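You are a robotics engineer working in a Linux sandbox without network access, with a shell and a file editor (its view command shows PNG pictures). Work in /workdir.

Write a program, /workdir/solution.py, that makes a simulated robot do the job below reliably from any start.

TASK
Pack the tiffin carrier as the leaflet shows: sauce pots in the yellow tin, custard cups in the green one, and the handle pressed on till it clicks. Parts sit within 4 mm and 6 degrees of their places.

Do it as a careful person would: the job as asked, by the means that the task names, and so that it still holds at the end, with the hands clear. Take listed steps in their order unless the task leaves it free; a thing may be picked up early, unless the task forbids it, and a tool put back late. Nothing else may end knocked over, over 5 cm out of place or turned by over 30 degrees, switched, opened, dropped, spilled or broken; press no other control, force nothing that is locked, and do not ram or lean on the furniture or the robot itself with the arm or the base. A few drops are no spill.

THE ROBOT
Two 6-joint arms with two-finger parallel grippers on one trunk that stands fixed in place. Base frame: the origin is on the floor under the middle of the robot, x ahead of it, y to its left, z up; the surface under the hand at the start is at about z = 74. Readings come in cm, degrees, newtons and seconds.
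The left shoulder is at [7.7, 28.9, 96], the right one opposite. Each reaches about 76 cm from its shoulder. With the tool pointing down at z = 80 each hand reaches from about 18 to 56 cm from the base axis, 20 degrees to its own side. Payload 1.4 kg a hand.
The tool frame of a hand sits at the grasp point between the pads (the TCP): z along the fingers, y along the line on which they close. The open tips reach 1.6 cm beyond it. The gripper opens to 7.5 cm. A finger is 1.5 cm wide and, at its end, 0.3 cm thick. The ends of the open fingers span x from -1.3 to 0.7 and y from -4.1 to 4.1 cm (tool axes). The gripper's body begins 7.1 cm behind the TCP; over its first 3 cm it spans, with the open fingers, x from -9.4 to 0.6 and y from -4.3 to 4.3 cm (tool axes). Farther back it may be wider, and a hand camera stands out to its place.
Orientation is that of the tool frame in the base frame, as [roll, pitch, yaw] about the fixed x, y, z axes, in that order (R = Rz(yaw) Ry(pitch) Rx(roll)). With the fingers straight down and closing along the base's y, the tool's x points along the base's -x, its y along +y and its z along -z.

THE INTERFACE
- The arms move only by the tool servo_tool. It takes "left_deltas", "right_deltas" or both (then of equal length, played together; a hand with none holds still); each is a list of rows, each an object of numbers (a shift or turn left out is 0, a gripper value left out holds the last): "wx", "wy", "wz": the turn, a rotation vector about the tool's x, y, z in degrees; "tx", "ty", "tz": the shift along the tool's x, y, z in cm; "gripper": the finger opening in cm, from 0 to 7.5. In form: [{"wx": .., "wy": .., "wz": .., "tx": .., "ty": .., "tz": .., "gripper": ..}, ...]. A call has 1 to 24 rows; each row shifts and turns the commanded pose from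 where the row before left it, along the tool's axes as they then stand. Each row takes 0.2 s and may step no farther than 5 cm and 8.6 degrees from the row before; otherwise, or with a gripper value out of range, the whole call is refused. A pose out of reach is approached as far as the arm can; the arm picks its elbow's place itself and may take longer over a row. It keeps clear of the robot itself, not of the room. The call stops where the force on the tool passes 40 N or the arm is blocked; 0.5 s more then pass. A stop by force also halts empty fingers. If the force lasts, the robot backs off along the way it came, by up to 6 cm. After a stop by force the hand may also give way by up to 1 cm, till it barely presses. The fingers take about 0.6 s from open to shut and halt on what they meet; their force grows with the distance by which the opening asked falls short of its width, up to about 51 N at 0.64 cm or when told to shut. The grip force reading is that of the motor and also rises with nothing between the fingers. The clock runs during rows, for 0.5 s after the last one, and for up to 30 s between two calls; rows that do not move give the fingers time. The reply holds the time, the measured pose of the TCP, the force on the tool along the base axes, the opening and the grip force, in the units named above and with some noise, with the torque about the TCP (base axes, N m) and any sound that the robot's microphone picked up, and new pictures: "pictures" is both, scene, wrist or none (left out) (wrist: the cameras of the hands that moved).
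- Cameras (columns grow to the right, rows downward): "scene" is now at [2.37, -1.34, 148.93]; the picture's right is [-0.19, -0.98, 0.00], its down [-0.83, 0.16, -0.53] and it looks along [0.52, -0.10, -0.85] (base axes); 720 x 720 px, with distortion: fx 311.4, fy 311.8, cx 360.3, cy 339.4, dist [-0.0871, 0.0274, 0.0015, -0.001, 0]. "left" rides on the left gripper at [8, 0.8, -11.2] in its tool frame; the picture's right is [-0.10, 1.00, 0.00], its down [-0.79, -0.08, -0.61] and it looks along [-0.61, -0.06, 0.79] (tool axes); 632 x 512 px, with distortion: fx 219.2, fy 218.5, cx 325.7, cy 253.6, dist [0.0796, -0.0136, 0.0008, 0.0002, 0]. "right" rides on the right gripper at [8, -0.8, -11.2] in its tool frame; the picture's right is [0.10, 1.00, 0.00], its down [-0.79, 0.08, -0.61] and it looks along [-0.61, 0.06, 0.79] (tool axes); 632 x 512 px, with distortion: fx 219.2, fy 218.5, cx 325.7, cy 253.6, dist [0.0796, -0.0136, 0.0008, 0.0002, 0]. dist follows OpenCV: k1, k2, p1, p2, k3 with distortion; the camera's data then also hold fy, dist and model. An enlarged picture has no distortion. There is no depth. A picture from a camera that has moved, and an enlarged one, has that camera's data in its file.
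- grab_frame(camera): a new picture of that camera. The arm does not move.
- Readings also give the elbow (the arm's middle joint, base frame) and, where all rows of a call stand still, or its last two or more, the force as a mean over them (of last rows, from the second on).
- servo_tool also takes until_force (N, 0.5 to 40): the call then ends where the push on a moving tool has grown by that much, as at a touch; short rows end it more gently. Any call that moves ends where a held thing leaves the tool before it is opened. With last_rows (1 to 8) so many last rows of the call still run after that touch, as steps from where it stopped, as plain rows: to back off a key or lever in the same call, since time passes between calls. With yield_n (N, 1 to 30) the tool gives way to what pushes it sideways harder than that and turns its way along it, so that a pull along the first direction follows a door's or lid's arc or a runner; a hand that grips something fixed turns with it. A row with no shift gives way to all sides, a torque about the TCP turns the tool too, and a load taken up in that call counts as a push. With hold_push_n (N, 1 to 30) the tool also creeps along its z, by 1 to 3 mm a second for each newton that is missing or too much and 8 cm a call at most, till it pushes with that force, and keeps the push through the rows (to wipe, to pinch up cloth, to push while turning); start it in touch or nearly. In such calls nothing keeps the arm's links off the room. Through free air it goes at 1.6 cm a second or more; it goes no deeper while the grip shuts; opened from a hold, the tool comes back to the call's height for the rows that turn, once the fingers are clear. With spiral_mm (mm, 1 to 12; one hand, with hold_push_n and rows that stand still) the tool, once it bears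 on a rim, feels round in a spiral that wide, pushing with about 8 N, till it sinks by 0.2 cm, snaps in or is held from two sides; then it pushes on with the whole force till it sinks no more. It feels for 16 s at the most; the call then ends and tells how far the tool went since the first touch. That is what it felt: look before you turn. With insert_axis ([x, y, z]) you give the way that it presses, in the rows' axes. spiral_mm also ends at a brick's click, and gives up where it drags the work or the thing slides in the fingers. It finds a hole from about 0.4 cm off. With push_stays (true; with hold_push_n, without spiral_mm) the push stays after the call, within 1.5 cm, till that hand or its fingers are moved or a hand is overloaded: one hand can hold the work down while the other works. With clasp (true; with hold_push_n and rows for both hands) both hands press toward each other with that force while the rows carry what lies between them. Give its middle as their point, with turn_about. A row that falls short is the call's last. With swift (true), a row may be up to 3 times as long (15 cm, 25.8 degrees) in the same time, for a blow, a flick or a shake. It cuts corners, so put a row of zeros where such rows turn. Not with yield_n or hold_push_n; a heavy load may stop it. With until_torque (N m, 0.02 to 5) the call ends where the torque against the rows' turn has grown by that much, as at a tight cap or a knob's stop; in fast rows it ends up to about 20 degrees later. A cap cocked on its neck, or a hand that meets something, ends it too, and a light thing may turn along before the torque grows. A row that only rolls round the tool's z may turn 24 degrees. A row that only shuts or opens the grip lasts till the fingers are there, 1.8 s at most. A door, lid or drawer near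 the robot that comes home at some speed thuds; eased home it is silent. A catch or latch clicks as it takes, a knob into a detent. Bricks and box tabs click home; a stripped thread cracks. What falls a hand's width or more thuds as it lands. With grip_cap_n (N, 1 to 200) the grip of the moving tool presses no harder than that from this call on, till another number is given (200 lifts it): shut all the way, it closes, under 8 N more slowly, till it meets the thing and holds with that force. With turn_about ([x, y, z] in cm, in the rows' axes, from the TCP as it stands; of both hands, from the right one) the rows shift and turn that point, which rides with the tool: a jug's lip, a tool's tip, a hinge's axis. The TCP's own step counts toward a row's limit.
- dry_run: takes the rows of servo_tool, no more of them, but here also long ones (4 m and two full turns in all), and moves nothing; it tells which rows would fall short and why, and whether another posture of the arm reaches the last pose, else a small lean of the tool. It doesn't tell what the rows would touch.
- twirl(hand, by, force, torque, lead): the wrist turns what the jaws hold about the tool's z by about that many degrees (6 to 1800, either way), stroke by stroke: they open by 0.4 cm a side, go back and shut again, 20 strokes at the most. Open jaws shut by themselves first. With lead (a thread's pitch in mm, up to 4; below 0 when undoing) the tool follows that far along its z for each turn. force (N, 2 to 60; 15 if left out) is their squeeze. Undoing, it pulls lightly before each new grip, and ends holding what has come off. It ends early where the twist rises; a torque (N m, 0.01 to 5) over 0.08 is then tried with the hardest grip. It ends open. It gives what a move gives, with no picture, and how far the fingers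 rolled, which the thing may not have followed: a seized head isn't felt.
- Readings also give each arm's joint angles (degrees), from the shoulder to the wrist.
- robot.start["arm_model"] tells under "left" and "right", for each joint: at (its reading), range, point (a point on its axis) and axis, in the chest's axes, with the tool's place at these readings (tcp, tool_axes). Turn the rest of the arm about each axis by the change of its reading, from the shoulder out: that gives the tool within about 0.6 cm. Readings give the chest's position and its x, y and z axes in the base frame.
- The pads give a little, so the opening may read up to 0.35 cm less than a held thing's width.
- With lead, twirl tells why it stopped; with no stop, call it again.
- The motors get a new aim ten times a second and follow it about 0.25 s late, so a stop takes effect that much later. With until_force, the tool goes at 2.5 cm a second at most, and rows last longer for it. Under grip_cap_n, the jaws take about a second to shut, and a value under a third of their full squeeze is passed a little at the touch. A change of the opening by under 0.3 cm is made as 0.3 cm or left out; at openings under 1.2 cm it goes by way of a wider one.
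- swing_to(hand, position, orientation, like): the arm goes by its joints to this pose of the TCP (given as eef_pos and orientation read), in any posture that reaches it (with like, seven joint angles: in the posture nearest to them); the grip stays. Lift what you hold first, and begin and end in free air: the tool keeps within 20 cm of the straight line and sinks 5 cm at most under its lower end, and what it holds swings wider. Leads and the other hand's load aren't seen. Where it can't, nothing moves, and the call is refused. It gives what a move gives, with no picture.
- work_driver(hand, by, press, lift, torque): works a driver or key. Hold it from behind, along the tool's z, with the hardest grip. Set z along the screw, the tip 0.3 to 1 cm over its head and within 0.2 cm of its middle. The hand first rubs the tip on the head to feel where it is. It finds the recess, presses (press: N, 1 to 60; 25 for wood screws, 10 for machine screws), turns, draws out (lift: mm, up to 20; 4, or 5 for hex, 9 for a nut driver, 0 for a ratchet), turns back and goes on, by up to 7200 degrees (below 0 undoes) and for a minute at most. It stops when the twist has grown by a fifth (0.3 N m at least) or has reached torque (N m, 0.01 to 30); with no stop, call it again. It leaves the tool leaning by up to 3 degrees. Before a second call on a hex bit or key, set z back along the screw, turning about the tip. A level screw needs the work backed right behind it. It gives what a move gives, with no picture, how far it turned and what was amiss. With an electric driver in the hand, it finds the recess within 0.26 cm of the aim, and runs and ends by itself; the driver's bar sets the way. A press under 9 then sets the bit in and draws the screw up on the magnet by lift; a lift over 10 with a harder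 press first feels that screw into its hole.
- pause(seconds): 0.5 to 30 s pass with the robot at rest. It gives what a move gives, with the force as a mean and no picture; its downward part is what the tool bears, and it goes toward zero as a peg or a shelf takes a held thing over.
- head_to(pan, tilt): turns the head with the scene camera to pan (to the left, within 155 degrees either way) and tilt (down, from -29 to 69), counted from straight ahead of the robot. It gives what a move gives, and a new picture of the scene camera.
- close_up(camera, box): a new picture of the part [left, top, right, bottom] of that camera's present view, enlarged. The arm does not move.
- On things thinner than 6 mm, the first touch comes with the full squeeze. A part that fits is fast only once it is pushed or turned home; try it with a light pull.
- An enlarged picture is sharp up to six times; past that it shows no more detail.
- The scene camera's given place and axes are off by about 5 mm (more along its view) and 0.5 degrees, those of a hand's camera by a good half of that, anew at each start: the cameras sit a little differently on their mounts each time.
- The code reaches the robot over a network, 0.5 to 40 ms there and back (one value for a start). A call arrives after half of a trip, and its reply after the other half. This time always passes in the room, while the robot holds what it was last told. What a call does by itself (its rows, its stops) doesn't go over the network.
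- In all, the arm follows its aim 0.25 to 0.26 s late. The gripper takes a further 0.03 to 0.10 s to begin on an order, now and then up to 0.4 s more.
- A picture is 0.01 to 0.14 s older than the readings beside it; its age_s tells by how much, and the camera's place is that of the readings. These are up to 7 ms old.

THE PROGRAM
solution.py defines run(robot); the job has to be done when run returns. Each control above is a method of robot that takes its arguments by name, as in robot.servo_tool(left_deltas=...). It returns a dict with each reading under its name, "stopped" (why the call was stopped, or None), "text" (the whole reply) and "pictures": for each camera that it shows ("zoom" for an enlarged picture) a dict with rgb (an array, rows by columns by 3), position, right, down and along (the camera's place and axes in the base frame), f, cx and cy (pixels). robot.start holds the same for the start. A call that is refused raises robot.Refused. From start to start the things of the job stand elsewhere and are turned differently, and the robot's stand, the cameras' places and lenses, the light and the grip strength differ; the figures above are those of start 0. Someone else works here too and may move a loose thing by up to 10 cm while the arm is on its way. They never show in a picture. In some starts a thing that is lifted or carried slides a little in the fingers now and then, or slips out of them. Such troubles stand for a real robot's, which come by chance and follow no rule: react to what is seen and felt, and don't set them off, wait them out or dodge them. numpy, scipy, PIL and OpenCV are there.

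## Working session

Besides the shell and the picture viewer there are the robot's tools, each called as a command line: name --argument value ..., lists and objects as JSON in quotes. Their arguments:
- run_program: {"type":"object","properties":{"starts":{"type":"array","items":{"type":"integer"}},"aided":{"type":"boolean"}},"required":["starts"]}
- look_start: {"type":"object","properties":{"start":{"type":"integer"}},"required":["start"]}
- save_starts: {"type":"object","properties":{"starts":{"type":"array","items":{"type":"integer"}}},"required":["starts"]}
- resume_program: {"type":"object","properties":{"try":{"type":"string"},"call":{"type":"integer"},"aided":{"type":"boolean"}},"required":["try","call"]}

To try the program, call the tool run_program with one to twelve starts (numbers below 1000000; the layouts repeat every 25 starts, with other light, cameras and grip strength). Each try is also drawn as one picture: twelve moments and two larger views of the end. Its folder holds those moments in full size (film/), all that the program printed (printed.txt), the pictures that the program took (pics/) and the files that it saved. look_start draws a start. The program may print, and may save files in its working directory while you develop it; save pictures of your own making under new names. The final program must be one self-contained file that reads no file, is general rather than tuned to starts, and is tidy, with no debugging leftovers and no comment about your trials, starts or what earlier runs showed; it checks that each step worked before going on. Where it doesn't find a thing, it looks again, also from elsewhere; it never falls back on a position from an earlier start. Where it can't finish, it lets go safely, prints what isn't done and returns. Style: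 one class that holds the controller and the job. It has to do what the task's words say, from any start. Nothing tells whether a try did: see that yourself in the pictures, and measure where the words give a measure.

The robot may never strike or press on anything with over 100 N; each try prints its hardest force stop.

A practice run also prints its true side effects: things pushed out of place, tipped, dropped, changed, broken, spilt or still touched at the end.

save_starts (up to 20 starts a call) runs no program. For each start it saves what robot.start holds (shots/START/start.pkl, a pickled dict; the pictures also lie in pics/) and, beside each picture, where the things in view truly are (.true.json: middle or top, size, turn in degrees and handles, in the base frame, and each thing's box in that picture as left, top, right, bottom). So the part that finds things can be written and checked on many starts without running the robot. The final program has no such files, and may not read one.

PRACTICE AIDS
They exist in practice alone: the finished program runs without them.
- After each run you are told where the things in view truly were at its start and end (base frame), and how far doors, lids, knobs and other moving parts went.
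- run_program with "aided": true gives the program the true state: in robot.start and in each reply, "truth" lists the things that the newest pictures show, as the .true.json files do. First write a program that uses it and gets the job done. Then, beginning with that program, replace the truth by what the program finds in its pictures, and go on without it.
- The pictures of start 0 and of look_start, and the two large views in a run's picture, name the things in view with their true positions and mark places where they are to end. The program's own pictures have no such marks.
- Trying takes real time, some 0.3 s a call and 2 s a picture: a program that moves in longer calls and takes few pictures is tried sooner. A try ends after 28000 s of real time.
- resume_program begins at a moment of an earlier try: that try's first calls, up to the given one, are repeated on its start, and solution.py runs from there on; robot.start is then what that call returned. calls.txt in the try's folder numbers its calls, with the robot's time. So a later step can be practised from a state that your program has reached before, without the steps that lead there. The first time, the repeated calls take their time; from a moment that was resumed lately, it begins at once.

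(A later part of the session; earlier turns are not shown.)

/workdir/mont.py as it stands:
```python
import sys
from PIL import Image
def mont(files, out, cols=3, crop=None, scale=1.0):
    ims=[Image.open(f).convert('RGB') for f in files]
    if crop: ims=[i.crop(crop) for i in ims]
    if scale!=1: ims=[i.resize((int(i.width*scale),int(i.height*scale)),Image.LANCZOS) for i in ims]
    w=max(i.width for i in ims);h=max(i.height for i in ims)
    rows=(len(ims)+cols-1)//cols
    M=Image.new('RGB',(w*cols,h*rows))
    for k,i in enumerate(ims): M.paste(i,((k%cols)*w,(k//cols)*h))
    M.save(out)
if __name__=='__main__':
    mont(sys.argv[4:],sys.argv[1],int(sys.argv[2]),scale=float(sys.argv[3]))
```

```bash
cd /workdir; cat src/7_job.py; cat dev/spy.py; cat dev/dbg.py dev/bundle.py; cat sm
```

```text
    # ------------------------------------------------------------ handling the parts

    def look_poses(self, hand, point, heights):
        """Clear tool poses from which a hand's camera sees a point of the table."""
        way, cloud = point - shoulder(hand), self.cloud()
        heading = math.degrees(math.atan2(way[1], way[0]))
        for tilt, height in itertools.product((5, 20, 35), heights):
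            tool = shift(point) @ pinch(0, 0, 0, heading, tilt) @ shift(-height * Z)
            body = self.body(hand, self.arms[hand]["opening"])
            if self.strain(hand, tool) < 1.2 and min(gap(body, tool, cloud), *self.room_gaps(body, tool)) >= 3:
                yield tool

    def meet(self, hand):
        """Before a hand's first grasp, learns its errors from a look at a large part, from a safe height."""
        if self.arms[hand]["seen at"] is not None:
            return
        self.calibrate_camera(hand)
        large = [(norm(place[:3, 3] - shoulder(hand)) + 15 * (name not in TINS), name)
                 for name, place in self.standing() if name in (*TINS, "frame", "lid")]
        for _, name in sorted(large):
            tool = next(self.look_poses(hand, self.places[name][:3, 3], (15, 20, 26)), None)
            if tool is not None:
                self.travel(hand, tool, 3.0)
                if self.sight(hand, name, 4.0):
                    return
        raise RuntimeError(f"the {hand} hand's camera finds none of the parts")

    def search(self, name):
        """Looks with the hands' cameras for a thing that the scene camera does not see, first behind the frame."""
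        spots = [np.array([x, y, self.table]) for x in (56, 34) for y in (-22, 2, -46, 26)]
        if "frame" in self.places:
            spots.insert(0, self.places["frame"][:3, 3] + 11 * X)
        for spot in spots:
            hand = "left" if spot[1] > 0 else "right"
            tool = next(self.look_poses(hand, spot, (26, 21, 16)), None)
            if tool is None:
                continue
            self.park("right" if hand == "left" else "left")
            self.meet(hand)
            self.travel(hand, tool, 3.0)
            self.detect(self.view(hand, spot + hoops(14, [0]), 1.0))
            if name in self.places:
                return
        raise RuntimeError(f"the {name} is nowhere to be seen")

    def reach_for(self, hand, name, tool, way):
        """Puts the open fingers around a part, guided by the hand's camera."""
        back = way["back"]
        clear = self.depth(name, way["place"], tool, back)
        self.set_opening(hand, way["opening"])
        self.travel(hand, shift(back * (clear + 2.5)) @ tool)
        for distance, radius in ((clear + 0.5, 1.5), (0.4, 0.8)):
            inside = self.at_frame(name, way["place"])
            if not (self.sight(hand, name, radius) or inside and self.sight(hand, "frame", radius)):
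                del self.places[name]
                raise RuntimeError(f"the {name} is not where it was")
            if radius > 1:
                self.settle(hand, shift(back * distance) @ tool, 0.25)
            else:
                self.go_straight(hand, shift(back * distance) @ tool, 0.6)
        self.sight(hand, name, 0.8)
        self.settle(hand, tool, 0.2)

    def take(self, hand, name, grasp, way):
        """Grips a part, lifts it free and measures how it lies in the fingers."""
        place = way["place"]
        self.reach_for(hand, name, place @ grasp["tool"], way)
        self.sounds = ""
        self.held = {"hand": hand, "name": name, "grasp": grasp, "hold": inv(self.tool(hand)) @ place}
        del self.places[name]
        self.servo(hand, [{"gripper": 0}, {}, {}], grip_cap_n=grasp["force"])
        self.arms[hand]["opening"] = self.reply[hand + "_opening"]
        self.go_straight(hand, shift(Z * self.rise(name, place)) @ self.tool(hand), 0.5)
        self.check_hold()

    def frame_view(self):
        points = apply(self.places["frame"], self.model("frame")["cloud"])
        if self.held:
            points = np.vstack([points, apply(self.held_pose(), self.model(self.held["name"])["cloud"])])
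        return self.view("scene", points, 1.5)

    def refit_frame(self, view):
        place, quality = self.resting_fit(view, "frame", self.places["frame"])
        if quality > 0.5:
            self.places["frame"] = place
        return quality > 0.5

    def align(self, slot, tolerance):
        """Brings the held part to a pose against the frame, watched by the scene camera and the hand's."""
        hand, name = self.held["hand"], self.held["name"]
        ends = np.array([[s * self.model(name)["size"], 0, 0] for s in (-0.8, 0.8)])
        for attempt in range(8):
            scene = self.frame_view()
            found = self.refit_frame(scene)
            self.check_hold()
            if not self.sight(hand, "frame", 0.8) and not found:
                raise RuntimeError("the frame is not where it was")
            self.sight_held(scene)
            goal = self.places["frame"] @ slot
            miss = apply(goal, ends) - apply(self.held_pose(), ends)
            if norm(miss * [1, 1, 0.5], axis=1).max() < tolerance * (1 + attempt / 6):
                return
            self.settle(hand, goal @ inv(self.held["hold"]), 0.7 * tolerance)
        raise RuntimeError(f"the {name} does not come into line with its place")

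    def let_go(self, way):
        """Opens the fingers and draws them back."""
        hand, name, place = self.held["hand"], self.held["name"], self.held_pose()
        self.places[name], self.held = place, None
        self.set_opening(hand, way["opening"])
        tool = self.tool(hand)
        self.go_straight(hand, shift(way["back"] * (self.depth(name, place, tool, way["back"]) + 2)) @ tool, 0.6)

    def leave(self, goals):
        """Sets the held part down at one of the goals, lets go and draws back."""
        hand, name = self.held["hand"], self.held["name"]
        grasp = dict(self.held["grasp"], tool=inv(self.held["hold"]))
        way = self.options(hand, name, goals, {0: grasp}).get(0)
        if way is None:
            raise RuntimeError(f"the {name} lies too askew in the fingers to be put in its place")
        goal = way["place"]
        rise = self.rise(name, goal)
        self.travel(hand, shift(Z * rise) @ goal @ grasp["tool"], 1.2 if name == "frame" else 2.5)
        if self.at_frame(name, goal):
            slot = inv(self.places["frame"]) @ goal
            self.align(shift(Z * rise) @ slot, 0.35)
            threaded = ROD_TOP + 0.4 - LUG_BOTTOM * (name in TINS) - slot[2, 3]
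            self.align(shift(Z * {"pot": 0.15, "cup": 0.15, "lid": 0.9}.get(KIND[name], threaded)) @ slot, 0.12)
            goal = self.places["frame"] @ slot
        else:
            with contextlib.suppress(RuntimeError):
                self.check_hold()
            self.settle(hand, shift(Z * 0.8) @ goal @ inv(self.held["hold"]), 0.25)
        if name in SEATS or not self.at_frame(name, goal):
            self.go_straight(hand, goal @ inv(self.held["hold"]), 0.4)
        self.let_go(way)

    def carry(self, name, goals):
        """Moves a part to one of the goals or, on its way there, to a free spot."""
        hand, grasp, way, goals = self.plan(name, goals)
        self.meet(hand)
        self.take(hand, name, grasp, way)
        self.leave(goals)

    def put_aside(self):
        """Sets the held part down on the nearest free spot of the table."""
        hand, name, here = self.held["hand"], self.held["name"], self.held_pose()
        if self.at_frame(name, here):
            self.go_straight(hand, shift(Z * self.rise(name, here)) @ self.tool(hand), 0.6)
        try:
            self.check_hold()
        except RuntimeError:
            if self.reply[hand + "_opening"] < 0.4 * self.held["grasp"]["width"]:
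                self.held = None
                return
        spots = self.free_spots(name, lambda spot: norm(spot - here[:3, 3]) / 8)
        goals = [place for _, spot in spots[:24:4] for place in self.stances(name, spot)]
        if name == "handle" and abs(self.held["hold"][2, 2]) > 0.7:
            goals = [shift(spot) @ turn(Z, angle) for _, spot in spots[:24:4] for angle in range(0, 180, 30)]
        self.leave(goals)

    def press(self):
        """Grips the resting handle from above and presses it down, harder and harder, until it clicks."""
        hand, grasp, way = self.pressing_grasp()
        self.meet(hand)
        self.reach_for(hand, "handle", way["place"] @ grasp["tool"], way)
        self.servo(hand, [{"gripper": 0}, {}, {}], grip_cap_n=grasp["force"])
        start, rest = self.tool(hand), self.arms[hand]["aim"]
        jacobian = self.jacobian(hand, apply(inv(start) @ way["place"], Z * GRIP_Z))
        try:
            for force in np.arange(4, 31, 3):
                drift = change(start, self.tool(hand))[:2]
                if self.clicked() or norm(drift) > 1.0:
                    break
                push = np.degrees(jacobian[:3].T @ np.r_[-4 * drift, -force]) / STIFFNESS
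                self.aim(hand, np.linspace(self.arms[hand]["aim"], rest + push, 4)[1:])
        finally:
            self.aim(hand, np.linspace(self.arms[hand]["aim"], rest, 7)[1:])
            self.set_opening(hand, way["opening"] + 1)
            self.go_straight(hand, shift(4 * way["back"]) @ self.tool(hand), 0.6)
        if not self.clicked():
            raise RuntimeError("the handle did not click")

    def clicked(self):
        return "snap" in self.sounds or "click" in self.sounds

    def clear_hands(self):
        if self.held:
            self.put_aside()
        for hand in SIDE:
            self.park(hand)

    # ------------------------------------------------------------ the job

    def survey(self):
        """Brings the places of all things up to date; one that is hidden keeps its place."""
        view = self.table_view()
        for name, place in self.standing():
            if self.at_frame(name, place):
                continue
            place, quality = self.lying_fit(view, place) if name == "handle" else self.resting_fit(view, name, place)
            if quality > 0.55:
                self.places[name] = place
            elif quality > 0:
                del self.places[name]
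        self.detect(view)

    def verify(self, name):
        """Books a part that was put into the frame as packed, if the scene camera sees it in its place."""
        view = self.frame_view()
        self.refit_frame(view)
        here = inv(self.places["frame"]) @ self.places[name]
        slot = min((slot @ turn(Z, angle) for slot in self.slots(name) for angle in self.model(name)["turns"]),
                   key=lambda slot: norm(change(here, slot)))
        spread = [0.5, 0.5, 0.02 if KIND[name] in HOLDER else 0.2, 3, 3, 5]
        place, quality, _ = self.match(view, name, self.places["frame"] @ slot, spread, 1.0)
        self.places[name] = place
        found = inv(self.places["frame"]) @ place
        redone = sum(attempt[0] == name for attempt in self.attempts) > 3
        fits = norm((found - slot)[:3, 3]) < (0.36 if redone or name in SEATS else 0.28) and lean(found) < 4
        if quality < 0.5:
            del self.places[name]
        elif fits and (name != "handle" or self.clicked()):
            self.book(name, shift([*found[:2, 3], slot[2, 3]]) @ turn(Z, yaw(found)))
        return quality >= 0.5 and fits

    def prepare(self):
        """Takes both arms out of the way and finds the table."""
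        self.reply = self.robot.head_to(pan=-12, tilt=58)
        self.lenses["scene"] = self.reply["pictures"]["scene"]
        for hand in SIDE:
            top = self.raised(hand, self.tool(hand), max(0.0, self.table + 27 - self.tool(hand)[2, 3]))
            up = self.line(hand, self.tool(hand), top, 2.0)
            self.follow(hand, up + self.sweep(hand, top, self.tool(hand, PARKED)))
        self.survey()
        self.level()
        self.places = {}

    def undone(self):
        return [name for name in STEPS if name not in self.packed]

    def advance(self):
        """Looks at how things stand and does the next thing that is to be done."""
        self.clear_hands()
        self.survey()
        if "frame" not in self.places:
            self.search("frame")
        name = self.undone()[0]
        if name in self.places and self.at_frame(name, self.places[name]) and self.verify(name):
            if name not in self.packed:
                self.press()
            return
        if name not in self.places:
            self.search(name)
            return
        goals = [] if self.packed else self.frame_goals()
        if goals:
            self.carry("frame", goals[:1])
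        else:
            self.carry(name, [self.places["frame"] @ slot for slot in self.slots(name)])

    def attempt(self, step):
        """Whether a step went through."""
        try:
            step()
            return True
        except (RuntimeError, self.robot.Refused) as trouble:
            self.report(trouble)
            return False

    def run(self):
        troubles = 0 if self.attempt(self.prepare) or self.attempt(self.prepare) else math.inf
        for _ in range(60):
            if not self.undone() or troubles > 12:
                break
            troubles += not self.attempt(self.advance)
        self.attempt(self.clear_hands)
        print("Not done: " + ", ".join(self.undone()) if self.undone() else "The tiffin carrier is packed.")

    def report(self, trouble):
        print(f"Trying anew: {trouble}")


def run(robot):
    TiffinPacker(robot).run()
"""Debug wrapper: logs what the packer does, compares with the truth, keeps overlays."""
from dbg import *
import traceback, os
class Rob:
    def __init__(s,robot): s.robot=robot;s.start=robot.start;s.Refused=robot.Refused;s.truth=robot.start.get('truth',[]);s.n=0
    def __getattr__(s,k):
        f=getattr(s.robot,k)
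        def g(**kw):
            r=f(**kw);s.n+=1
            if r.get('truth'): s.truth=r['truth']
            for l in r['text'].split('\n'):
                if any(w in l.lower() for w in('sound','click','thud','hear','out of reach')): LOG('   TEXT',l[:200])
            return r
        return g
F=[None]
def LOG(*a):
    if F[0] is None: F[0]=open('log.txt','w')
    print(*a,file=F[0],flush=True)
def rel(name,truth):
    f=[x for x in truth if x['name']=='carrier frame']
    if not f: return ''
    F=np.linalg.inv(t.shift([*f[0]['centre'][:2],74])@t.turn(t.Z,f[0]['yaw']))
    return [(t.apply(F,np.array(x['centre'])).round(2).tolist(),x['tilt']) for x in truth if x['name']==TRUE.get(name,name) and np.linalg.norm(t.apply(F,np.array(x['centre']))[:2])<8]
class Spy(t.TiffinPacker):
    def __init__(s,robot):
        super().__init__(Rob(robot));s.k=0;s.keep=[]
    def L(s,*a): LOG('%3d %5.0fs'%(s.robot.n,s.reply['clock']),*a)
    def match(s,view,name,guess,spread,radius):
        o=super().match(view,name,guess,spread,radius);s.note(view,name,guess,o);return o
    def note(s,view,name,guess,o):
        s.k+=1;cam='scene' if view['camera'][2,3]>140 else 'hand'
        s.L('  fit#%d %s %s q%.2f d'%(s.k,cam,name,o[1]),t.change(guess,o[0],s.model(name)['centre']).round(2),versus(s,name,o[0],s.robot.truth)[len(name):] if cam=='scene' else '')
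        bl=s.blockers(name)
        cv2.imwrite('f%03d.jpg'%s.k,overlay(view,[(s.model(name),o[0],bl,(255,0,255))])[...,::-1])
        if name.split()[-1] in getattr(s,'KEEP',()): pickle.dump((dict(image=cv2.imencode('.png',view['image'].round().astype(np.uint8))[1],**{k:view[k] for k in('camera','f','cx','cy')}),name,guess,o,[(None,p) for m,p in bl],s.robot.truth),open('f%03d.pkl'%s.k,'wb'))
    def refit_frame(s,view):
        g=s.places['frame'];o=s.resting_fit(view,'frame',g);s.note(view,'frame',g,o);return super().refit_frame(view)
    def report(s,e): s.L('TROUBLE',e);s.dump('trouble')
    def follow(s,hand,path):
        a=s.arms[hand];b=(a['aim'].copy(),a['way'].copy(),s.read_joints(hand))
        try: super().follow(hand,path)
        finally: s.keep.append((s.robot.n,hand,s.held and s.held['name'],len(path),b,np.array(path),(a['aim'].copy(),a['way'].copy(),s.read_joints(hand))))
    def learn(s,hand,*a):
        super().learn(hand,*a);s.L('     err',hand[0],s.arms[hand]['error'].round(1))
    def settle(s,hand,end,tol,*a):
        n=s.robot.n;b=t.change(s.tool(hand),end);super().settle(hand,end,tol,*a);s.L('  settle',s.robot.n-n,'from',b.round(2),'to',t.change(s.tool(hand),end).round(2),'fr',s.arms[hand]['friction'].round(1))
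    def go_straight(s,hand,end,step=1.0):
        super().go_straight(hand,end,step)
        if step!=1.5: s.L('  straight rest',t.change(s.tool(hand),end).round(2),'open',s.reply[hand+'_opening'],'grip',s.reply[hand+'_finger_force'])
    def travel(s,hand,end,*a):
        t0=time.time();super().travel(hand,end,*a);s.L('  travel',hand,end[:3,3].round(1),'rest',t.change(s.tool(hand),end).round(1),'q',s.read_joints(hand).round(0))
    def dump(s,tag,*extra):
        d={k:v for k,v in s.__dict__.items() if k not in('robot','shapes','bodies','keep')};d['reply']={k:v for k,v in s.reply.items() if k!='pictures'}
        d['lenses']={k:dict(v,rgb=np.zeros_like(v['rgb'][...,:1],dtype=bool)) for k,v in s.lenses.items()}
        import gzip;pickle.dump((d,extra),gzip.open('s%03d_%s.pkz'%(s.robot.n,tag.replace(' ','_')),'wb'))
    def plan(s,name,goals):
        s.dump(name,name,goals);t0=time.process_time();o=super().plan(name,goals);tool=o[2]['place']@o[1]['tool']
        s.L('PLAN',name,o[0],'grasp',o[1]['tool'][:3,3].round(1),'lean %.0f'%(180-t.lean(tool)),'direct' if o[3] is goals else 'relay',o[3][0][:3,3].round(1),'yaw %.0f'%t.yaw(o[3][0]),'cost %.1f %.1fs'%(o[2]['cost'],time.process_time()-t0));return o
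    def survey(s):
        super().survey();s.L('SURVEY missing',s.missing(),'table %.2f'%s.table,'; '.join(versus(s,n,w,s.robot.truth) for n,w in s.standing() if n in('frame','handle')))
    def verify(s,name):
        o=super().verify(name)
        s.L('PACKED' if name in s.packed else 'NOT PACKED',name,t.change(np.eye(4),s.packed[name] if name in s.packed else t.inv(s.places['frame'])@s.places.get(name,s.places['frame']))[:3].round(2),'true',rel(name,s.robot.truth))
        return o
    def let_go(s,way):
        name,hand=s.held['name'],s.held['hand']
        if not(getattr(s,'KEEP',0) and s.at_frame(name,s.held_pose()) and t.KIND[name] in t.HOLDER): return super().let_go(way)
        s.close_up(hand,[200,150,440,344]);s.L('  TRUE held',rel(name,s.robot.truth),'est',(t.inv(s.places['frame'])@s.held_pose())[:3,3].round(2),'open',way['opening'])
        place=s.held_pose();s.set_opening(hand,way['opening'])
        v=s.view(hand,t.apply(s.places['frame'],s.model('frame')['cloud']),.8);s.L('  TRUE open',rel(name,s.robot.truth))
        a=s.match(v,'frame',s.places['frame'],[.8]*3+[1.6]*3,.8)[0];b=s.match(v,name,place,[.7]*3+[5]*3,1.2)[0];s.L('  REL',t.change(np.eye(4),t.inv(a)@b)[:3].round(2),'lean %.1f'%t.lean(t.inv(a)@b))
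        super().let_go(way)
    def aim(s,hand,aims):
        super().aim(hand,aims)
        if getattr(s,'pressing',0): s.L('  push',s.tool(hand)[:3,3].round(2),'lead',(s.arms[hand]['aim']-s.read_joints(hand)).round(1),'F',s.reply[hand+'_contact_force'],s.reply[hand+'_wrist_torque'])
    def press(s):
        s.dump('press');s.L('PRESS');s.pressing=1
        try: super().press()
        finally: s.pressing=0
    def search(s,name): s.L('SEARCH',name);s.dump('search');super().search(name)
def run(robot,cls=Spy):
    p=cls(robot)
    try: p.run()
    except Exception: LOG(traceback.format_exc());print(traceback.format_exc()[-300:])
    pickle.dump(p.keep,open('moves.pkl','wb'));print('packed',len(p.packed))
import sys,pickle,time; sys.path.insert(0,'/workdir'); sys.path.insert(0,'/workdir/dev')
import tiffin as t, numpy as np, cv2
from vis import sheet
np.set_printoptions(precision=2,suppress=True,linewidth=200)
TRUE={'frame':'carrier frame','first pot':'sauce pot','second pot':'sauce pot','first cup':'custard cup','second cup':'custard cup','lid':'cream lid','handle':'carrier handle'}
def overlay(view,items,scale=1.0):
    im=cv2.resize(view['image'].clip(0,255).astype(np.uint8),None,fx=scale,fy=scale,interpolation=cv2.INTER_AREA if scale<1 else cv2.INTER_CUBIC)
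    for model,place,bl,col in items:
        _,uv,_,_=t.outline(view,model,place,bl)
        for p in (uv+.5)*scale-.5: cv2.circle(im,(int(p[0]*8),int(p[1]*8)),7,col,-1,cv2.LINE_AA,3)
    return im
def versus(p,name,place,truth):
    c=t.apply(place,p.model(name)['centre']);g=[x for x in truth if x['name']==TRUE.get(name,name)]
    if not g: return '%s %s -'%(name,c.round(1))
    g=min(g,key=lambda x:np.linalg.norm(c-x['centre']))
    return '%s %s'%(name,(c-g['centre']).round(1))+(' %.0f'%((t.yaw(place)-g['yaw']+90)%180-90) if len(p.model(name)['turns'])==2 else '')
import json
def loadpic(f):
    d=json.load(open(f[:-4]+'.json'));d['rgb']=cv2.imread(f)[...,::-1].copy();return d

def state(f):
    import gzip
    class R: start=pickle.load(open('/workdir/shots/4/start.pkl','rb'))
    p=t.TiffinPacker(R);d,extra=pickle.load(gzip.open(f));p.__dict__.update(d);p.book('none',None);return p,extra
from dbg import *
from scipy.optimize import least_squares
def loadfit(f):
    v,name,guess,o,bl,truth=pickle.load(open(f,'rb'));v['image']=(v['image'] if v['image'].ndim==3 else cv2.imdecode(v['image'],1)).astype(np.float32)
    return dict(view=v,name=name,place=o[0],q=o[1],bl=[p for _,p in bl],truth=truth,guess=guess,f=f)
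def rawpts(view,model,place):
    edges=model['edges'];tangents,radii=edges[:,3:6],edges[:,6:7]
    to_eye=t.apply(t.inv(place),view['camera'][:3,3])-edges[:,:3]
    across=to_eye-tangents*(to_eye*tangents).sum(1,keepdims=True)
    share=np.clip(radii/t.norm(across,axis=1,keepdims=True),0,1);across=t.unit(across)
    pts=t.apply(place,edges[:,:3]+radii*(share*across+np.sqrt(1-share**2)*np.cross(tangents,across)))
    return pts,edges[:,8]*(np.cross(tangents,t.Z)*to_eye).sum(1)>=0
def proj(view,pts): return t.pixels(view,t.apply(t.inv(view['camera']),pts))
def hits(o,model,reach):
    v,place=o['view'],o['place'];pts,ok=rawpts(v,model,place)
    ok[ok]=t.in_sight(v,pts[ok],[(model,place)]+o.get('blockers',[]))
    uv=proj(v,pts);n=t.unit(proj(v,pts+0.01*model['edges'][:,3:6]@place[:3,:3].T)-uv+1e-9)[:,::-1]*[-1,1]
    off,w=t.nearest_edges(v,uv,n,model['edges'][:,7],reach)
    return uv+off[:,None]*n,n,w*ok,off,ok
def bundle(make,par,free,obs,reaches=(9,7,5,4,3),sig=0.2):
    par=dict(par);P0=np.array([par[k] for k in free])
    for reach in reaches:
        m=make(par);H=[hits(o,m,reach) for o in obs];p0=np.array([par[k] for k in free]);c=m['centre']
        def one(m,o,h,y): return np.sqrt(h[2])*((proj(o['view'],rawpts(o['view'],m,t.changed(o['place'],y,c))[0])-h[0])*h[1]).sum(1)
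        nf=len(free);x=np.r_[p0,np.zeros(6*len(obs))]
        ms=[make({**par,k:par[k]+.01}) for k in free]
        R=[one(m,o,h,np.zeros(6)) for o,h in zip(obs,H)]
        J=np.zeros((sum(map(len,R)),len(x)));r0=np.concatenate(R);a=0
        for i,(o,h,r) in enumerate(zip(obs,H,R)):
            for k in range(nf): J[a:a+len(r),k]=(one(ms[k],o,h,np.zeros(6))-r)/.01
            for k in range(6): J[a:a+len(r),nf+6*i+k]=(one(m,o,h,np.eye(6)[k]*.01)-r)/.01
            a+=len(r)
        d=np.zeros(len(x));pr=np.diag(np.r_[np.full(nf,1/sig**2),np.tile([1,1,1,.05,.05,.05],len(obs))]);pull=np.r_[(P0-p0)/sig**2,np.zeros(6*len(obs))]
        for s in (reach/2,reach/4,reach/5,reach/5):
            w=1/(1+((r0+J@d)/s)**2)**2;d=np.linalg.solve(J.T@(w[:,None]*J)+pr,-J.T@(w*r0)+pull)
        par.update(zip(free,p0+d[:nf]))
        for i,o in enumerate(obs): o['place']=t.changed(o['place'],d[nf+6*i:][:6],c)
    print({k:round(float(v),3) for k,v in par.items()})
    return par
#!/bin/sh
# sm RUNNUMBER : summary of troubles
for d in runs/$1_start*; do echo "== $d $(grep -c ' PACKED' $d/log.txt) packed"; grep "NOT PACKED [^h]\|TROUBLE\|heard\|SEARCH\|Trace\|Error" $d/log.txt | cut -c1-150; done
```

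```bash
cd /workdir; ./sm 025 | uniq -c | cut -c1-160 | head -120; ls runs/025_start9 | head -30; ls runs
```

```text
      1 == runs/025_start2 12 packed
      1 503   571s NOT PACKED lid [ 0.16  0.22 14.39] true [([0.09, -0.04, 15.7], 0)]
      1 556   620s NOT PACKED lid [ 0.2   0.15 14.38] true [([0.04, 0.09, 15.7], 0)]
      1 621   709s TROUBLE the handle is not where it was
      1 628   730s TROUBLE the handle is not where it was
      1 644   760s TROUBLE the left arm has no clear way
      1 658   788s TROUBLE the handle is not where it was
      1 683   823s TROUBLE the frame is not where it was
      1 717   875s TROUBLE the frame is not where it was
      1    TEXT heard: snap
      1 == runs/025_start3 10 packed
      1    TEXT heard: snap
      1 == runs/025_start5 11 packed
      1 450   525s TROUBLE the right arm has no clear way
      1 472   556s TROUBLE the right arm has no clear way
      1 500   595s TROUBLE the right arm was stopped: stopped in row 3 (right hand): the held thing left the tool; the commanded pose is now the measured one
      1 606   698s NOT PACKED lid [ 0.18  0.21 14.49] true [([-0.24, -0.21, 16.0], 3)]
      1    TEXT heard: snap
      1 == runs/025_start6 6 packed
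      1 249   302s NOT PACKED first pot [ 2.99 -0.14  5.99] true [([-2.9, 0.26, 7.4], 0)]
      1 422   498s TROUBLE the first cup lies too askew in the fingers to be put in its place
      1 521   586s TROUBLE the first cup does not come into line with its place
      1 535   614s SEARCH frame
      1 560   688s TROUBLE the frame is nowhere to be seen
      1 563   692s SEARCH frame
      1 588   766s TROUBLE the frame is nowhere to be seen
      1 591   771s SEARCH frame
      1 616   845s TROUBLE the frame is nowhere to be seen
      1 619   849s SEARCH frame
      1 644   923s TROUBLE the frame is nowhere to be seen
      1 647   928s SEARCH frame
      1 672  1002s TROUBLE the frame is nowhere to be seen
      1 675  1006s SEARCH frame
      1 700  1080s TROUBLE the frame is nowhere to be seen
      1 703  1084s SEARCH frame
      1 728  1158s TROUBLE the frame is nowhere to be seen
      1 731  1163s SEARCH frame
      1 756  1237s TROUBLE the frame is nowhere to be seen
      1 759  1242s SEARCH frame
      1 784  1316s TROUBLE the frame is nowhere to be seen
      1 787  1320s SEARCH frame
      1 812  1394s TROUBLE the frame is nowhere to be seen
      1 815  1398s SEARCH frame
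      1 840  1473s TROUBLE the frame is nowhere to be seen
      1 == runs/025_start8 11 packed
      1 209   244s NOT PACKED first pot [2.93 0.13 5.99] true [([-2.83, -0.0, 7.4], 0)]
      1    TEXT heard: snap
      1 == runs/025_start9 20 packed
      1 227   280s SEARCH second pot
      1 253   344s SEARCH second pot
      1 279   408s SEARCH second pot
      1 305   472s SEARCH second pot
      1 331   536s SEARCH second pot
      1 357   600s SEARCH second pot
      1 636   942s NOT PACKED lid [ 0.24  0.23 14.42] true [([-0.17, -0.14, 15.7], 0)]
      1 669   977s NOT PACKED lid [ 0.17  0.25 14.4 ] true [([-0.26, -0.1, 15.7], 0)]
      1 704  1013s NOT PACKED lid [-0.12 -0.09 14.48] true [([-0.35, -0.28, 16.0], 4)]
      1 739  1049s NOT PACKED lid [ 0.04 -0.18 14.44] true [([-0.25, -0.32, 16.0], 4)]
      1 773  1084s NOT PACKED lid [ 0.2   0.24 14.41] true [([-0.21, -0.23, 15.7], 0)]
      1 804  1117s NOT PACKED lid [ 0.21  0.21 14.43] true [([-0.21, -0.23, 15.7], 0)]
      1 845  1157s NOT PACKED lid [-0.09 -0.31 14.43] true [([-0.34, -0.51, 16.0], 8)]
      1 896  1208s NOT PACKED lid [-0.07 -0.18 14.46] true [([-0.25, -0.32, 16.0], 4)]
      1 936  1253s NOT PACKED lid [-0.28 -0.18 14.56] true [([-0.35, -0.28, 16.0], 8)]
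      1 975  1291s NOT PACKED lid [ 0.38  0.19 14.41] true [([-0.04, -0.09, 15.7], 0)]
      1 1070  1370s NOT PACKED lid [-0.11 -0.12 14.54] true [([-0.31, -0.19, 16.0], 7)]
      1 1135  1426s NOT PACKED lid [ 0.22  0.25 14.38] true [([-0.13, -0.05, 15.7], 0)]
      1 1171  1465s NOT PACKED lid [-0.35  0.02 14.56] true [([-0.53, -0.19, 16.0], 7)]
      1 1175  1472s TROUBLE the lid is not where it was
      1 1178  1478s SEARCH frame
      1 1203  1557s TROUBLE the frame is nowhere to be seen
      1 1206  1562s SEARCH frame
      1 1231  1641s TROUBLE the frame is nowhere to be seen
      1 1234  1646s SEARCH frame
      1 1259  1725s TROUBLE the frame is nowhere to be seen
      1 1262  1730s SEARCH frame
      1 1288  1809s TROUBLE the frame is nowhere to be seen
      1 1291  1814s SEARCH frame
      1 1316  1892s TROUBLE the frame is nowhere to be seen
      1 1319  1897s SEARCH frame
      1 1344  1976s TROUBLE the frame is nowhere to be seen
      1 1347  1982s SEARCH frame
      1 1372  2061s TROUBLE the frame is nowhere to be seen
      1 1375  2066s SEARCH frame
      1 1401  2144s TROUBLE the frame is nowhere to be seen
      1 1404  2149s SEARCH frame
      1 1429  2230s TROUBLE the frame is nowhere to be seen
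      1 1432  2236s SEARCH frame
      1 1457  2318s TROUBLE the frame is nowhere to be seen
      1 1460  2323s SEARCH frame
      1 1485  2404s TROUBLE the frame is nowhere to be seen
      1 1488  2410s SEARCH frame
      1 1513  2489s TROUBLE the frame is nowhere to be seen
calls.txt
f001.jpg
f002.jpg
f003.jpg
f004.jpg
f005.jpg
f006.jpg
f007.jpg
f008.jpg
f009.jpg
f010.jpg
f011.jpg
f012.jpg
f013.jpg
f014.jpg
f015.jpg
f016.jpg
f017.jpg
f018.jpg
f019.jpg
f020.jpg
f021.jpg
f022.jpg
f023.jpg
f024.jpg
f025.jpg
f026.jpg
f027.jpg
f028.jpg
f029.jpg
001_start0
003_start0
004_start0
005_start0
006_start0
007_start0
007_start3
007_start5
008_start0
008_start2
009_start2
010_start5
011_start1
011_start10
011_start2
011_start3
011_start4
011_start7
012_start4
013_start4
014_start4
015_start4
016_start4
017_start4
018_start1
018_start4
018_start7
019_start1
019_start4
019_start7
020_start4
021_start4
022_start4
023_start0
023_start1
023_start2
023_start7
024_start2
025_start2
025_start3
025_start5
025_start6
025_start8
025_start9
```

```bash
cd /workdir; awk '/PLAN lid/{c++} c==1' runs/025_start9/log.txt | cut -c1-170 | head -70
```

```text
598   902s PLAN lid right grasp [-0.3  0.   3.3] lean 8 direct [ 44.5 -13.2  87.6] yaw 115 cost 0.0 0.7s
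600   909s   travel right [ 46.9 -33.2  80.7] rest [ 0.5 -0.3  0.   0.1 -0.3 -0.1] q [-4. 40. 88. 44. 89. -5.]
601   909s   fit#200 hand lid q0.86 d [-0.05  0.31  0.05  0.15 -0.01  0.  ] 
601   909s      err r [-0.3  0.1 -0.3 -0.3  1.   1.1 -0.5  0.1 -0.6]
602   910s   settle 1 from [ 0.49 -0.01 -1.93  0.26 -0.23  0.18] to [ 0.11  0.15  0.02  0.17 -0.34  0.16] fr [1.  1.2 0.5 1.  1.1 1.2]
603   910s   fit#201 hand lid q0.86 d [-0.02 -0.15 -0.05  0.   -0.11 -0.  ] 
603   910s      err r [-0.1  0.1 -0.3 -0.2  1.   1.2 -0.5  0.1 -0.6]
604   912s   straight rest [-0.43  0.02 -0.28  0.13  0.64 -0.06] open 4.08 grip 0.0
605   912s   fit#202 hand lid q0.85 d [-0.01  0.   -0.03  0.11 -0.07  0.  ] 
605   912s      err r [-0.1  0.  -0.3 -0.1  1.   1.2 -0.5  0.1 -0.6]
606   913s   settle 1 from [-0.44  0.02 -0.71  0.18  0.63 -0.07] to [ 0.1  -0.11  0.12 -0.1  -0.28 -0.22] fr [1.  1.2 0.5 1.  1.1 1.2]
608   916s   straight rest [ 0.35 -0.09  0.37 -0.07 -1.1  -0.11] open 2.1 grip 38.3
609   916s   fit#203 hand lid q0.93 d [ 0.01  0.11  0.05  0.14 -0.21  0.  ] 
611   924s   travel right [ 44.2 -13.3  95.4] rest [ 0.  -0.3 -0.1  0.1  0.7  0.4] q [24. 38. 58. 77. 89. -2.]
612   924s   fit#204 scene frame q0.76 d [-0.03 -0.01 -0.01  0.01  0.09  0.05]  [-0.  -0.3 -0.5] 1
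613   924s   fit#205 hand lid q0.75 d [ 0.   -0.   -0.01  0.11 -0.03  0.01] 
614   924s   fit#206 hand frame q0.63 d [-0.02  0.16 -0.02  0.06  0.15  0.08] 
614   924s      err r [-0.2 -0.1 -0.3 -0.1  1.1  1.2 -0.5  0.  -0.7]
614   924s   fit#207 scene lid q0.80 d [-0.22  0.1   0.25 -0.33  0.17 -0.  ]  [-0.4 -0.1 -0.3]
614   924s      err r [-0.  -0.2 -0.3 -0.1  1.4  1.3 -0.5  0.  -0.7]
615   924s   fit#208 scene frame q0.78 d [ 0.    0.    0.   -0.   -0.    0.01]  [-0.  -0.3 -0.5] 1
616   924s   fit#209 hand lid q0.75 d [-0.    0.    0.   -0.   -0.03  0.01] 
617   924s   fit#210 hand frame q0.65 d [-0.02  0.    0.01 -0.16 -0.07 -0.01] 
617   924s      err r [-0.1 -0.2 -0.3 -0.1  1.3  1.3 -0.5  0.  -0.7]
617   924s   fit#211 scene lid q0.78 d [-0.17  0.08  0.26 -0.22  0.31 -0.01]  [-0.4 -0.1 -0.2]
617   924s      err r [-0.  -0.1 -0.3 -0.1  1.4  1.3 -0.5  0.  -0.7]
620   928s   settle 3 from [ 0.06 -0.2  -4.02  0.29  1.13  0.52] to [-0.04  0.04  0.08 -0.05 -0.18  0.  ] fr [1.  1.2 0.5 1.  1.  1.1]
621   928s   fit#212 scene frame q0.73 d [-0.02 -0.    0.   -0.   -0.01 -0.02]  [-0.  -0.3 -0.5] 1
622   928s   fit#213 hand lid q0.86 d [-0.   -0.    0.01 -0.03  0.04  0.01] 
623   928s   fit#214 hand frame q0.61 d [ 0.1  -0.17 -0.   -0.14 -0.09 -0.3 ] 
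623   928s      err r [ 0.2 -0.2 -0.3 -0.1  1.3  1.3 -0.5  0.  -0.7]
623   928s   fit#215 scene lid q0.88 d [-0.22  0.14  0.32 -0.16  0.3   0.  ]  [-0.5 -0.1 -0.2]
623   928s      err r [ 0.3 -0.1 -0.3 -0.1  1.4  1.3 -0.6  0.1 -0.7]
625   931s   settle 2 from [ 0.05 -0.16  0.07 -0.01 -0.22 -0.3 ] to [-0.01 -0.03 -0.08  0.34  0.18  0.16] fr [1.  1.2 0.5 1.  1.  1.1]
626   931s   fit#216 scene frame q0.71 d [ 0.   -0.    0.    0.   -0.    0.01]  [-0.  -0.3 -0.5] 1
627   931s   fit#217 hand lid q0.88 d [ 0.   -0.   -0.    0.04 -0.01  0.  ] 
628   931s   fit#218 hand frame q0.61 d [-0.01  0.1   0.05  0.03 -0.09  0.03] 
628   931s      err r [ 0.2 -0.1 -0.3 -0.1  1.4  1.3 -0.5  0.1 -0.7]
628   931s   fit#219 scene lid q0.89 d [-0.19  0.1   0.25 -0.28  0.32 -0.  ]  [-0.5 -0.1 -0.2]
628   931s      err r [ 0.2 -0.1 -0.3 -0.1  1.5  1.3 -0.5  0.1 -0.7]
629   932s   straight rest [ 0.11 -0.03 -0.46  0.1  -0.23 -0.26] open 2.1 grip 38.1
631   936s   straight rest [-0.07  0.07  0.19 -0.35  0.04  0.06] open 4.08 grip 0.1
633   942s   travel right [ 20.8 -45.7 107. ] rest [ 0.2  0.2 -0.7  1.3  0.7  0.4] q [-46. -15.  93.  82.  90.  -0.]
635   942s SURVEY missing [] table 73.44 handle [-0.6 -0.2 -0.3] -1; frame [ 0.  -0.3 -0.5] 1
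636   942s   fit#220 scene frame q0.73 d [-0.04 -0.03  0.02  0.03  0.09  0.05]  [-0.  -0.3 -0.5] 1
636   942s   fit#221 scene lid q0.90 d [-0.31  0.12  0.3  -0.13 -0.24  0.  ]  [-0.3 -0.2 -0.2]
636   942s NOT PACKED lid [ 0.24  0.23 14.42] true [([-0.17, -0.14, 15.7], 0)]
```

```bash
cd /workdir; grep -n "PLAN\|TROUBLE\|PACKED" runs/025_start6/log.txt | cut -c1-170 | head -40; awk '/PLAN first cup/{c++} c>=1' runs/025_start6/log.txt | grep -v "err [rl]" | cut -c1-150 | head -75
```

```text
7: 11    10s PLAN frame right grasp [ 6.8  0.4 14.2] lean 16 direct [ 46.4 -15.3  73.9] yaw 110 cost 0.1 0.1s
30: 37    52s PLAN blue tin right grasp [0.1 5.4 5.3] lean 40 direct [ 46.2 -15.   74.7] yaw 110 cost 1.2 0.1s
90: 93   117s PACKED blue tin [0.08 0.01 0.79] true [([0.04, 0.09, 3.3], 0)]
92: 95   117s PLAN yellow tin left grasp [-0.  -0.4  3.2] lean 16 relay [38.2  4.  73.9] yaw 0 cost 0.0 0.3s
115:123   156s PLAN yellow tin right grasp [-0.  -0.4  3.2] lean 16 direct [ 46.2 -15.   79.2] yaw 110 cost 0.1 0.2s
154:163   206s PACKED yellow tin [0.   0.03 5.27] true [([0.13, 0.06, 7.8], 0)]
156:165   206s PLAN first pot left grasp [-0.2  0.   3. ] lean 0 relay [32.4 -2.  73.9] yaw 0 cost 0.0 2.1s
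176:186   239s PLAN first pot right grasp [-0.3  0.   3.1] lean 8 direct [ 45.3 -12.6  79.9] yaw -70 cost 0.1 1.9s
234:249   302s NOT PACKED first pot [ 2.99 -0.14  5.99] true [([-2.9, 0.26, 7.4], 0)]
235:249   302s PLAN first pot right grasp [-0.3  0.   3.1] lean 9 direct [ 45.2 -12.6  79.9] yaw -70 cost 10.7 1.6s
289:302   351s PACKED first pot [2.8  0.03 5.99] true [([-2.66, 0.06, 7.4], 0)]
291:304   351s PLAN second pot left grasp [-0.5  0.   3.2] lean 25 relay [32.4 -2.  73.9] yaw 0 cost 0.8 4.0s
311:327   392s PLAN second pot right grasp [-0.3  0.   3.1] lean 8 direct [ 47.  -17.5  79.9] yaw -70 cost 0.1 1.2s
359:367   436s PACKED second pot [-2.75  0.01  5.99] true [([-2.66, 0.06, 7.4], 0), ([2.91, 0.06, 7.4], 0)]
361:369   436s PLAN green tin right grasp [-0.  -0.4  3.2] lean 16 direct [ 46.2 -15.1  83.7] yaw 110 cost 0.2 0.1s
400:403   476s PACKED green tin [ 0.03 -0.01  9.75] true [([0.04, 0.09, 12.3], 0)]
402:405   476s PLAN first cup right grasp [-0.   0.   2.9] lean 8 direct [ 45.3 -12.5  84.4] yaw -70 cost 1.1 1.2s
415:422   498s TROUBLE the first cup lies too askew in the fingers to be put in its place
424:433   513s PLAN first cup right grasp [-0.   0.   2.9] lean 8 direct [ 45.3 -12.5  84.4] yaw -70 cost 0.3 1.4s
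503:521   586s TROUBLE the first cup does not come into line with its place
531:560   688s TROUBLE the frame is nowhere to be seen
550:588   766s TROUBLE the frame is nowhere to be seen
569:616   845s TROUBLE the frame is nowhere to be seen
588:644   923s TROUBLE the frame is nowhere to be seen
607:672  1002s TROUBLE the frame is nowhere to be seen
626:700  1080s TROUBLE the frame is nowhere to be seen
645:728  1158s TROUBLE the frame is nowhere to be seen
664:756  1237s TROUBLE the frame is nowhere to be seen
683:784  1316s TROUBLE the frame is nowhere to be seen
702:812  1394s TROUBLE the frame is nowhere to be seen
721:840  1473s TROUBLE the frame is nowhere to be seen
405   476s PLAN first cup right grasp [-0.   0.   2.9] lean 8 direct [ 45.3 -12.5  84.4] yaw -70 cost 1.1 1.2s
408   485s   travel right [ 60.5 -29.9  81. ] rest [ 0.1 -0.1  0.1 -0.1  0.4 -0. ] q [-6. 66. 43. 66. 81. 96.]
409   485s   fit#179 hand first cup q0.79 d [ 0.15  0.29 -0.17 -0.64  0.16 -0.  ] 
410   486s   settle 1 from [ 0.29  0.49 -2.   -0.3   0.32  0.33] to [-0.   -0.08 -0.01 -0.3  -0.27  0.03] fr [0.9 1.1 0.6 1.  0.9 1.1]
411   486s   fit#180 hand first cup q0.72 d [ 0.04 -0.05 -0.02 -0.53  0.3  -0.  ] 
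412   488s   straight rest [-0.19 -0.03  0.13  0.18  0.03  0.11] open 5.64 grip 0.0
413   488s   fit#181 hand first cup q0.75 d [ 0.02 -0.03 -0.04 -0.26  0.22 -0.  ] 
419   494s   settle 6 from [-0.15  0.01 -0.29  0.11  0.08  0.07] to [ 0.8   0.1   1.12 -0.26 -1.66  0.3 ] fr [0.9 1.1 0.7 1.  0.9 1.2]
421   498s   straight rest [ 0.4  -0.05 -0.09 -0.1  -0.89 -0.14] open 3.96 grip 6.4
422   498s   fit#182 hand first cup q0.67 d [-0.77 -0.05  0.08  0.72  0.6  -0.02] 
422   498s TROUBLE the first cup lies too askew in the fingers to be put in its place
423   498s   fit#183 hand first cup q0.64 d [ 0.    0.    0.    0.05 -0.15 -0.  ] 
424   501s   travel right [ 54.4 -30.   78.6] rest [-0.6 -0.1 -0.3  0.2  0.6 -0.3] q [-6. 53. 73. 50. 82. 95.]
425   501s   fit#184 hand first cup q0.69 d [-0.   -0.   -0.    0.08  0.04  0.  ] 
426   502s   settle 1 from [-0.57 -0.06 -2.52  0.12  0.6  -0.31] to [-0.01 -0.05 -0.09  0.24  0.17 -0.18] fr [0.9 1.1 0.7 1.  0.9 1.2]
427   503s   straight rest [ 0.05 -0.   -0.06  0.05  0.21  0.03] open 3.96 grip 6.5
429   507s   straight rest [ 0.21 -0.03  0.14 -0.04 -0.7   0.2 ] open 5.64 grip 0.1
431   513s   travel right [ 21.7 -45.2 107.1] rest [ 0.2 -0.1 -0.8  1.3  0.7 -0.5] q [-45. -15.  93.  83.  90.  -1.]
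433   513s SURVEY missing [] table 73.94 handle [-0.1 -0.9 -0. ] -1; frame [ 0.4 -1.  -0. ] -1
433   513s PLAN first cup right grasp [-0.   0.   2.9] lean 8 direct [ 45.3 -12.5  84.4] yaw -70 cost 0.3 1.4s
435   521s   travel right [ 54.8 -29.8  80.7] rest [-0.   0.2  0.  -0.2  0.5  0.4] q [-7. 55. 65. 57. 81. 80.]
436   521s   fit#185 hand first cup q0.73 d [-0.28  0.09 -0.04  0.09  0.27 -0.  ] 
437   522s   settle 1 from [-0.27  0.3  -2.03 -0.11  0.97  0.51] to [ 0.11 -0.04  0.03 -0.13 -0.72 -0.04] fr [0.9 1.1 0.7 1.  0.9 1.2]
438   522s   fit#186 hand first cup q0.77 d [-0.02 -0.03 -0.01 -0.03 -0.09 -0.  ] 
439   524s   straight rest [-0.3  -0.02 -0.1   0.1   0.49 -0.29] open 5.64 grip 0.0
440   524s   fit#187 hand first cup q0.76 d [ 0.01 -0.02 -0.03 -0.09 -0.07 -0.  ] 
441   525s   settle 1 from [-0.29 -0.04 -0.52  0.07  0.48 -0.29] to [-0.1  -0.03 -0.14  0.21  0.19  0.06] fr [0.9 1.1 0.7 1.  0.9 1.2]
443   529s   straight rest [ 0.09 -0.   -0.03  0.14 -0.98 -0.15] open 4.06 grip 12.1
444   529s   fit#188 hand first cup q0.73 d [ 0.14 -0.08  0.54 -0.72 -0.93  0.02] 
446   536s   travel right [ 45.2 -12.4  92.4] rest [-0.  -0.   0.1 -0.2  0.5  0.3] q [17. 35. 74. 69. 81. 84.]
447   536s   fit#189 scene frame q0.75 d [-0.   -0.02 -0.03 -0.03 -0.02 -0.06]  [ 0.4 -1.  -0. ] -1
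448   536s   fit#190 hand first cup q0.47 d [ 0.02 -0.   -0.24  0.76  0.16  0.  ] 
448   536s   fit#191 hand first cup q0.52 d [-0.04  0.07  0.07  1.76  1.34  0.  ] 
449   536s   fit#192 hand frame q0.71 d [-0.2   0.22  0.23  0.45  0.46 -0.06] 
449   536s   fit#193 scene first cup q0.76 d [-0.15 -0.04  0.08 -0.91 -0.04  0.01]  [ 0.2 -1.  -0. ]
450   536s   fit#194 scene frame q0.76 d [ 0.  0. -0. -0. -0.  0.]  [ 0.4 -1.  -0. ] -1
451   536s   fit#195 hand first cup q0.47 d [ 0.06 -0.08 -0.31 -1.04 -1.07 -0.03] 
451   536s   fit#196 hand first cup q0.55 d [-0.   -0.01 -0.03 -0.19  0.33 -0.  ] 
452   536s   fit#197 hand frame q0.73 d [-0.02  0.   -0.01  0.22 -0.11  0.06] 
452   536s   fit#198 scene first cup q0.83 d [ 0.01  0.01  0.11 -0.84 -0.57 -0.  ]  [ 0.4 -1.  -0.1]
458   543s   settle 6 from [-0.14  0.09 -5.07 -1.31 -0.81  0.14] to [-0.07 -0.03 -0.07  0.33  0.55  0.03] fr [0.9 1.2 0.7 1.  1.  1.2]
459   543s   fit#199 scene frame q0.73 d [-0.01  0.    0.02 -0.   -0.01  0.05]  [ 0.4 -1.  -0. ] -1
460   543s   fit#200 hand first cup q0.59 d [ 0.17 -0.2  -0.45  0.1   1.6  -0.01] 
460   543s   fit#201 hand first cup q0.52 d [ 0.22 -0.36 -1.14 -3.13  2.27 -0.04] 
461   543s   fit#202 hand frame q0.58 d [ 0.1   0.03  0.06  0.04 -0.29  0.04] 
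461   543s   fit#203 scene first cup q0.84 d [ 0.08  0.15 -0.01  0.53 -0.06 -0.01]  [ 0.6 -1.  -0.7]
467   549s   settle 6 from [-0.22  0.14  0.43  0.3  -1.27  0.1 ] to [ 0.1   0.1   0.12 -0.34 -1.33 -0.15] fr [0.9 1.2 0.8 1.  1.  1.2]
468   549s   fit#204 scene frame q0.73 d [-0. -0. -0.  0.  0. -0.]  [ 0.4 -1.  -0. ] -1
469   549s   fit#205 hand first cup q0.64 d [ 0.   -0.09 -0.12 -2.71 -0.22  0.06] 
470   549s   fit#206 hand frame q0.58 d [ 0.04 -0.   -0.08 -0.18  0.06  0.08] 
470   549s   fit#207 scene first cup q0.76 d [ 0.2   0.17 -0.07  0.94  0.42 -0.03]  [ 0.8 -1.1 -0.9]
476   555s   settle 6 from [ 0.1   0.06  0.14  2.29 -1.09 -0.13] to [-0.06 -0.05  0.04  2.23 -0.68 -0.27] fr [0.9 1.2 0.8 1.  1.2 1.2]
477   555s   fit#208 scene frame q0.73 d [-0.  0.  0.  0. -0. -0.]  [ 0.4 -1.  -0. ] -1
478   555s   fit#209 hand first cup q0.58 d [ 0.01 -0.04 -0.04 -3.69 -3.05  0.16] 
478   555s   fit#210 hand first cup q0.65 d [-0.01 -0.06 -0.05 -6.11 -2.04  0.14] 
479   555s   fit#211 hand frame q0.60 d [ 0.01  0.09 -0.01  0.02 -0.07 -0.01] 
479   555s   fit#212 scene first cup q0.54 d [ 0.22  0.08  0.26  0.39 -0.56  0.09]  [ 0.8 -1.2 -0.5]
485   561s   settle 6 from [ 0.01 -0.11  0.13  8.38  1.3  -0.29] to [-0.03 -0.1  -0.06  1.47 -1.22 -0.26] fr [0.8 1.2 0.8 1.  1.3 1.2]
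486   561s   fit#213 scene frame q0.72 d [ 0.    0.01 -0.01 -0.03 -0.01  0.  ]  [ 0.4 -1.  -0. ] -1
487   561s   fit#214 hand first cup q0.50 d [-0.06  0.13  0.23 -0.96 -0.85  0.04] 
487   561s   fit#215 hand first cup q0.52 d [-0.2   0.28  0.61 -6.03  2.93  0.04] 
488   561s   fit#216 hand frame q0.63 d [ 0.04 -0.17  0.02  0.06  0.29 -0.28] 
488   561s   fit#217 scene first cup q0.59 d [ 0.11 -0.12 -0.03 -0.1   0.46 -0.05]  [ 0.4 -1.1 -0.3]
494   567s   settle 6 from [ 0.17 -0.63 -0.73  7.42 -4.06 -0.5 ] to [-0.37 -0.19 -0.67  3.79 -4.75 -0.76] fr [0.8 1.2 0.8 1.  1.3 1.2]
495   567s   fit#218 scene frame q0.52 d [ 0.3  -0.1   0.02  0.08  0.17  0.64]  [ 0.5 -1.  -0.2] -0
496   567s   fit#219 hand first cup q0.49 d [ 0.01 -0.08 -0.08 -3.56 -1.95  0.42] 
496   567s   fit#220 hand first cup q0.48 d [ 0.26 -0.33 -0.84  8.47 -0.78 -0.63] 
497   567s   fit#221 hand frame q0.59 d [-0.04 -0.07 -0.18  0.27  0.79 -0.71] 
497   567s   fit#222 scene first cup q0.51 d [ 0.16  0.27  0.17  0.86 -0.34  0.01]  [ 0.5 -0.9 -0.2]
503   574s   settle 6 from [-0.04 -0.39 -0.7   7.56 -2.18 -0.72] to [-0.3  -0.1  -0.52 -0.24  1.31 -0.39] fr [0.8 1.2 0.8 1.  1.3 1.2]
504   574s   fit#223 scene frame q0.69 d [-0.23  0.01 -0.01 -0.    0.05  0.24]  [ 0.5 -1.  -0.1] -0
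505   574s   fit#224 hand first cup q0.45 d [ 0.03 -0.02 -0.06 -0.66 -0.87 -0.02] 
505   574s   fit#225 hand first cup q0.48 d [ 0.34 -0.35 -0.87  3.95  0.53  0.1 ] 
506   574s   fit#226 hand frame q0.47 d [-0.49 -0.22 -0.46 -0.64  0.44  0.13] 
506   574s   fit#227 scene first cup q0.33 d [ 0.96 -0.13  0.73  0.45  0.28  0.03]  [ 1.4 -1.6 -1.5]
```

```bash
cd /workdir; d=runs/025_start6; python3 mont.py /tmp/m.png 3 0.75 $d/f187.jpg $d/f188.jpg $d/f190.jpg $d/f200.jpg $d/f201.jpg $d/f210.jpg
```

```text
(no output)
```

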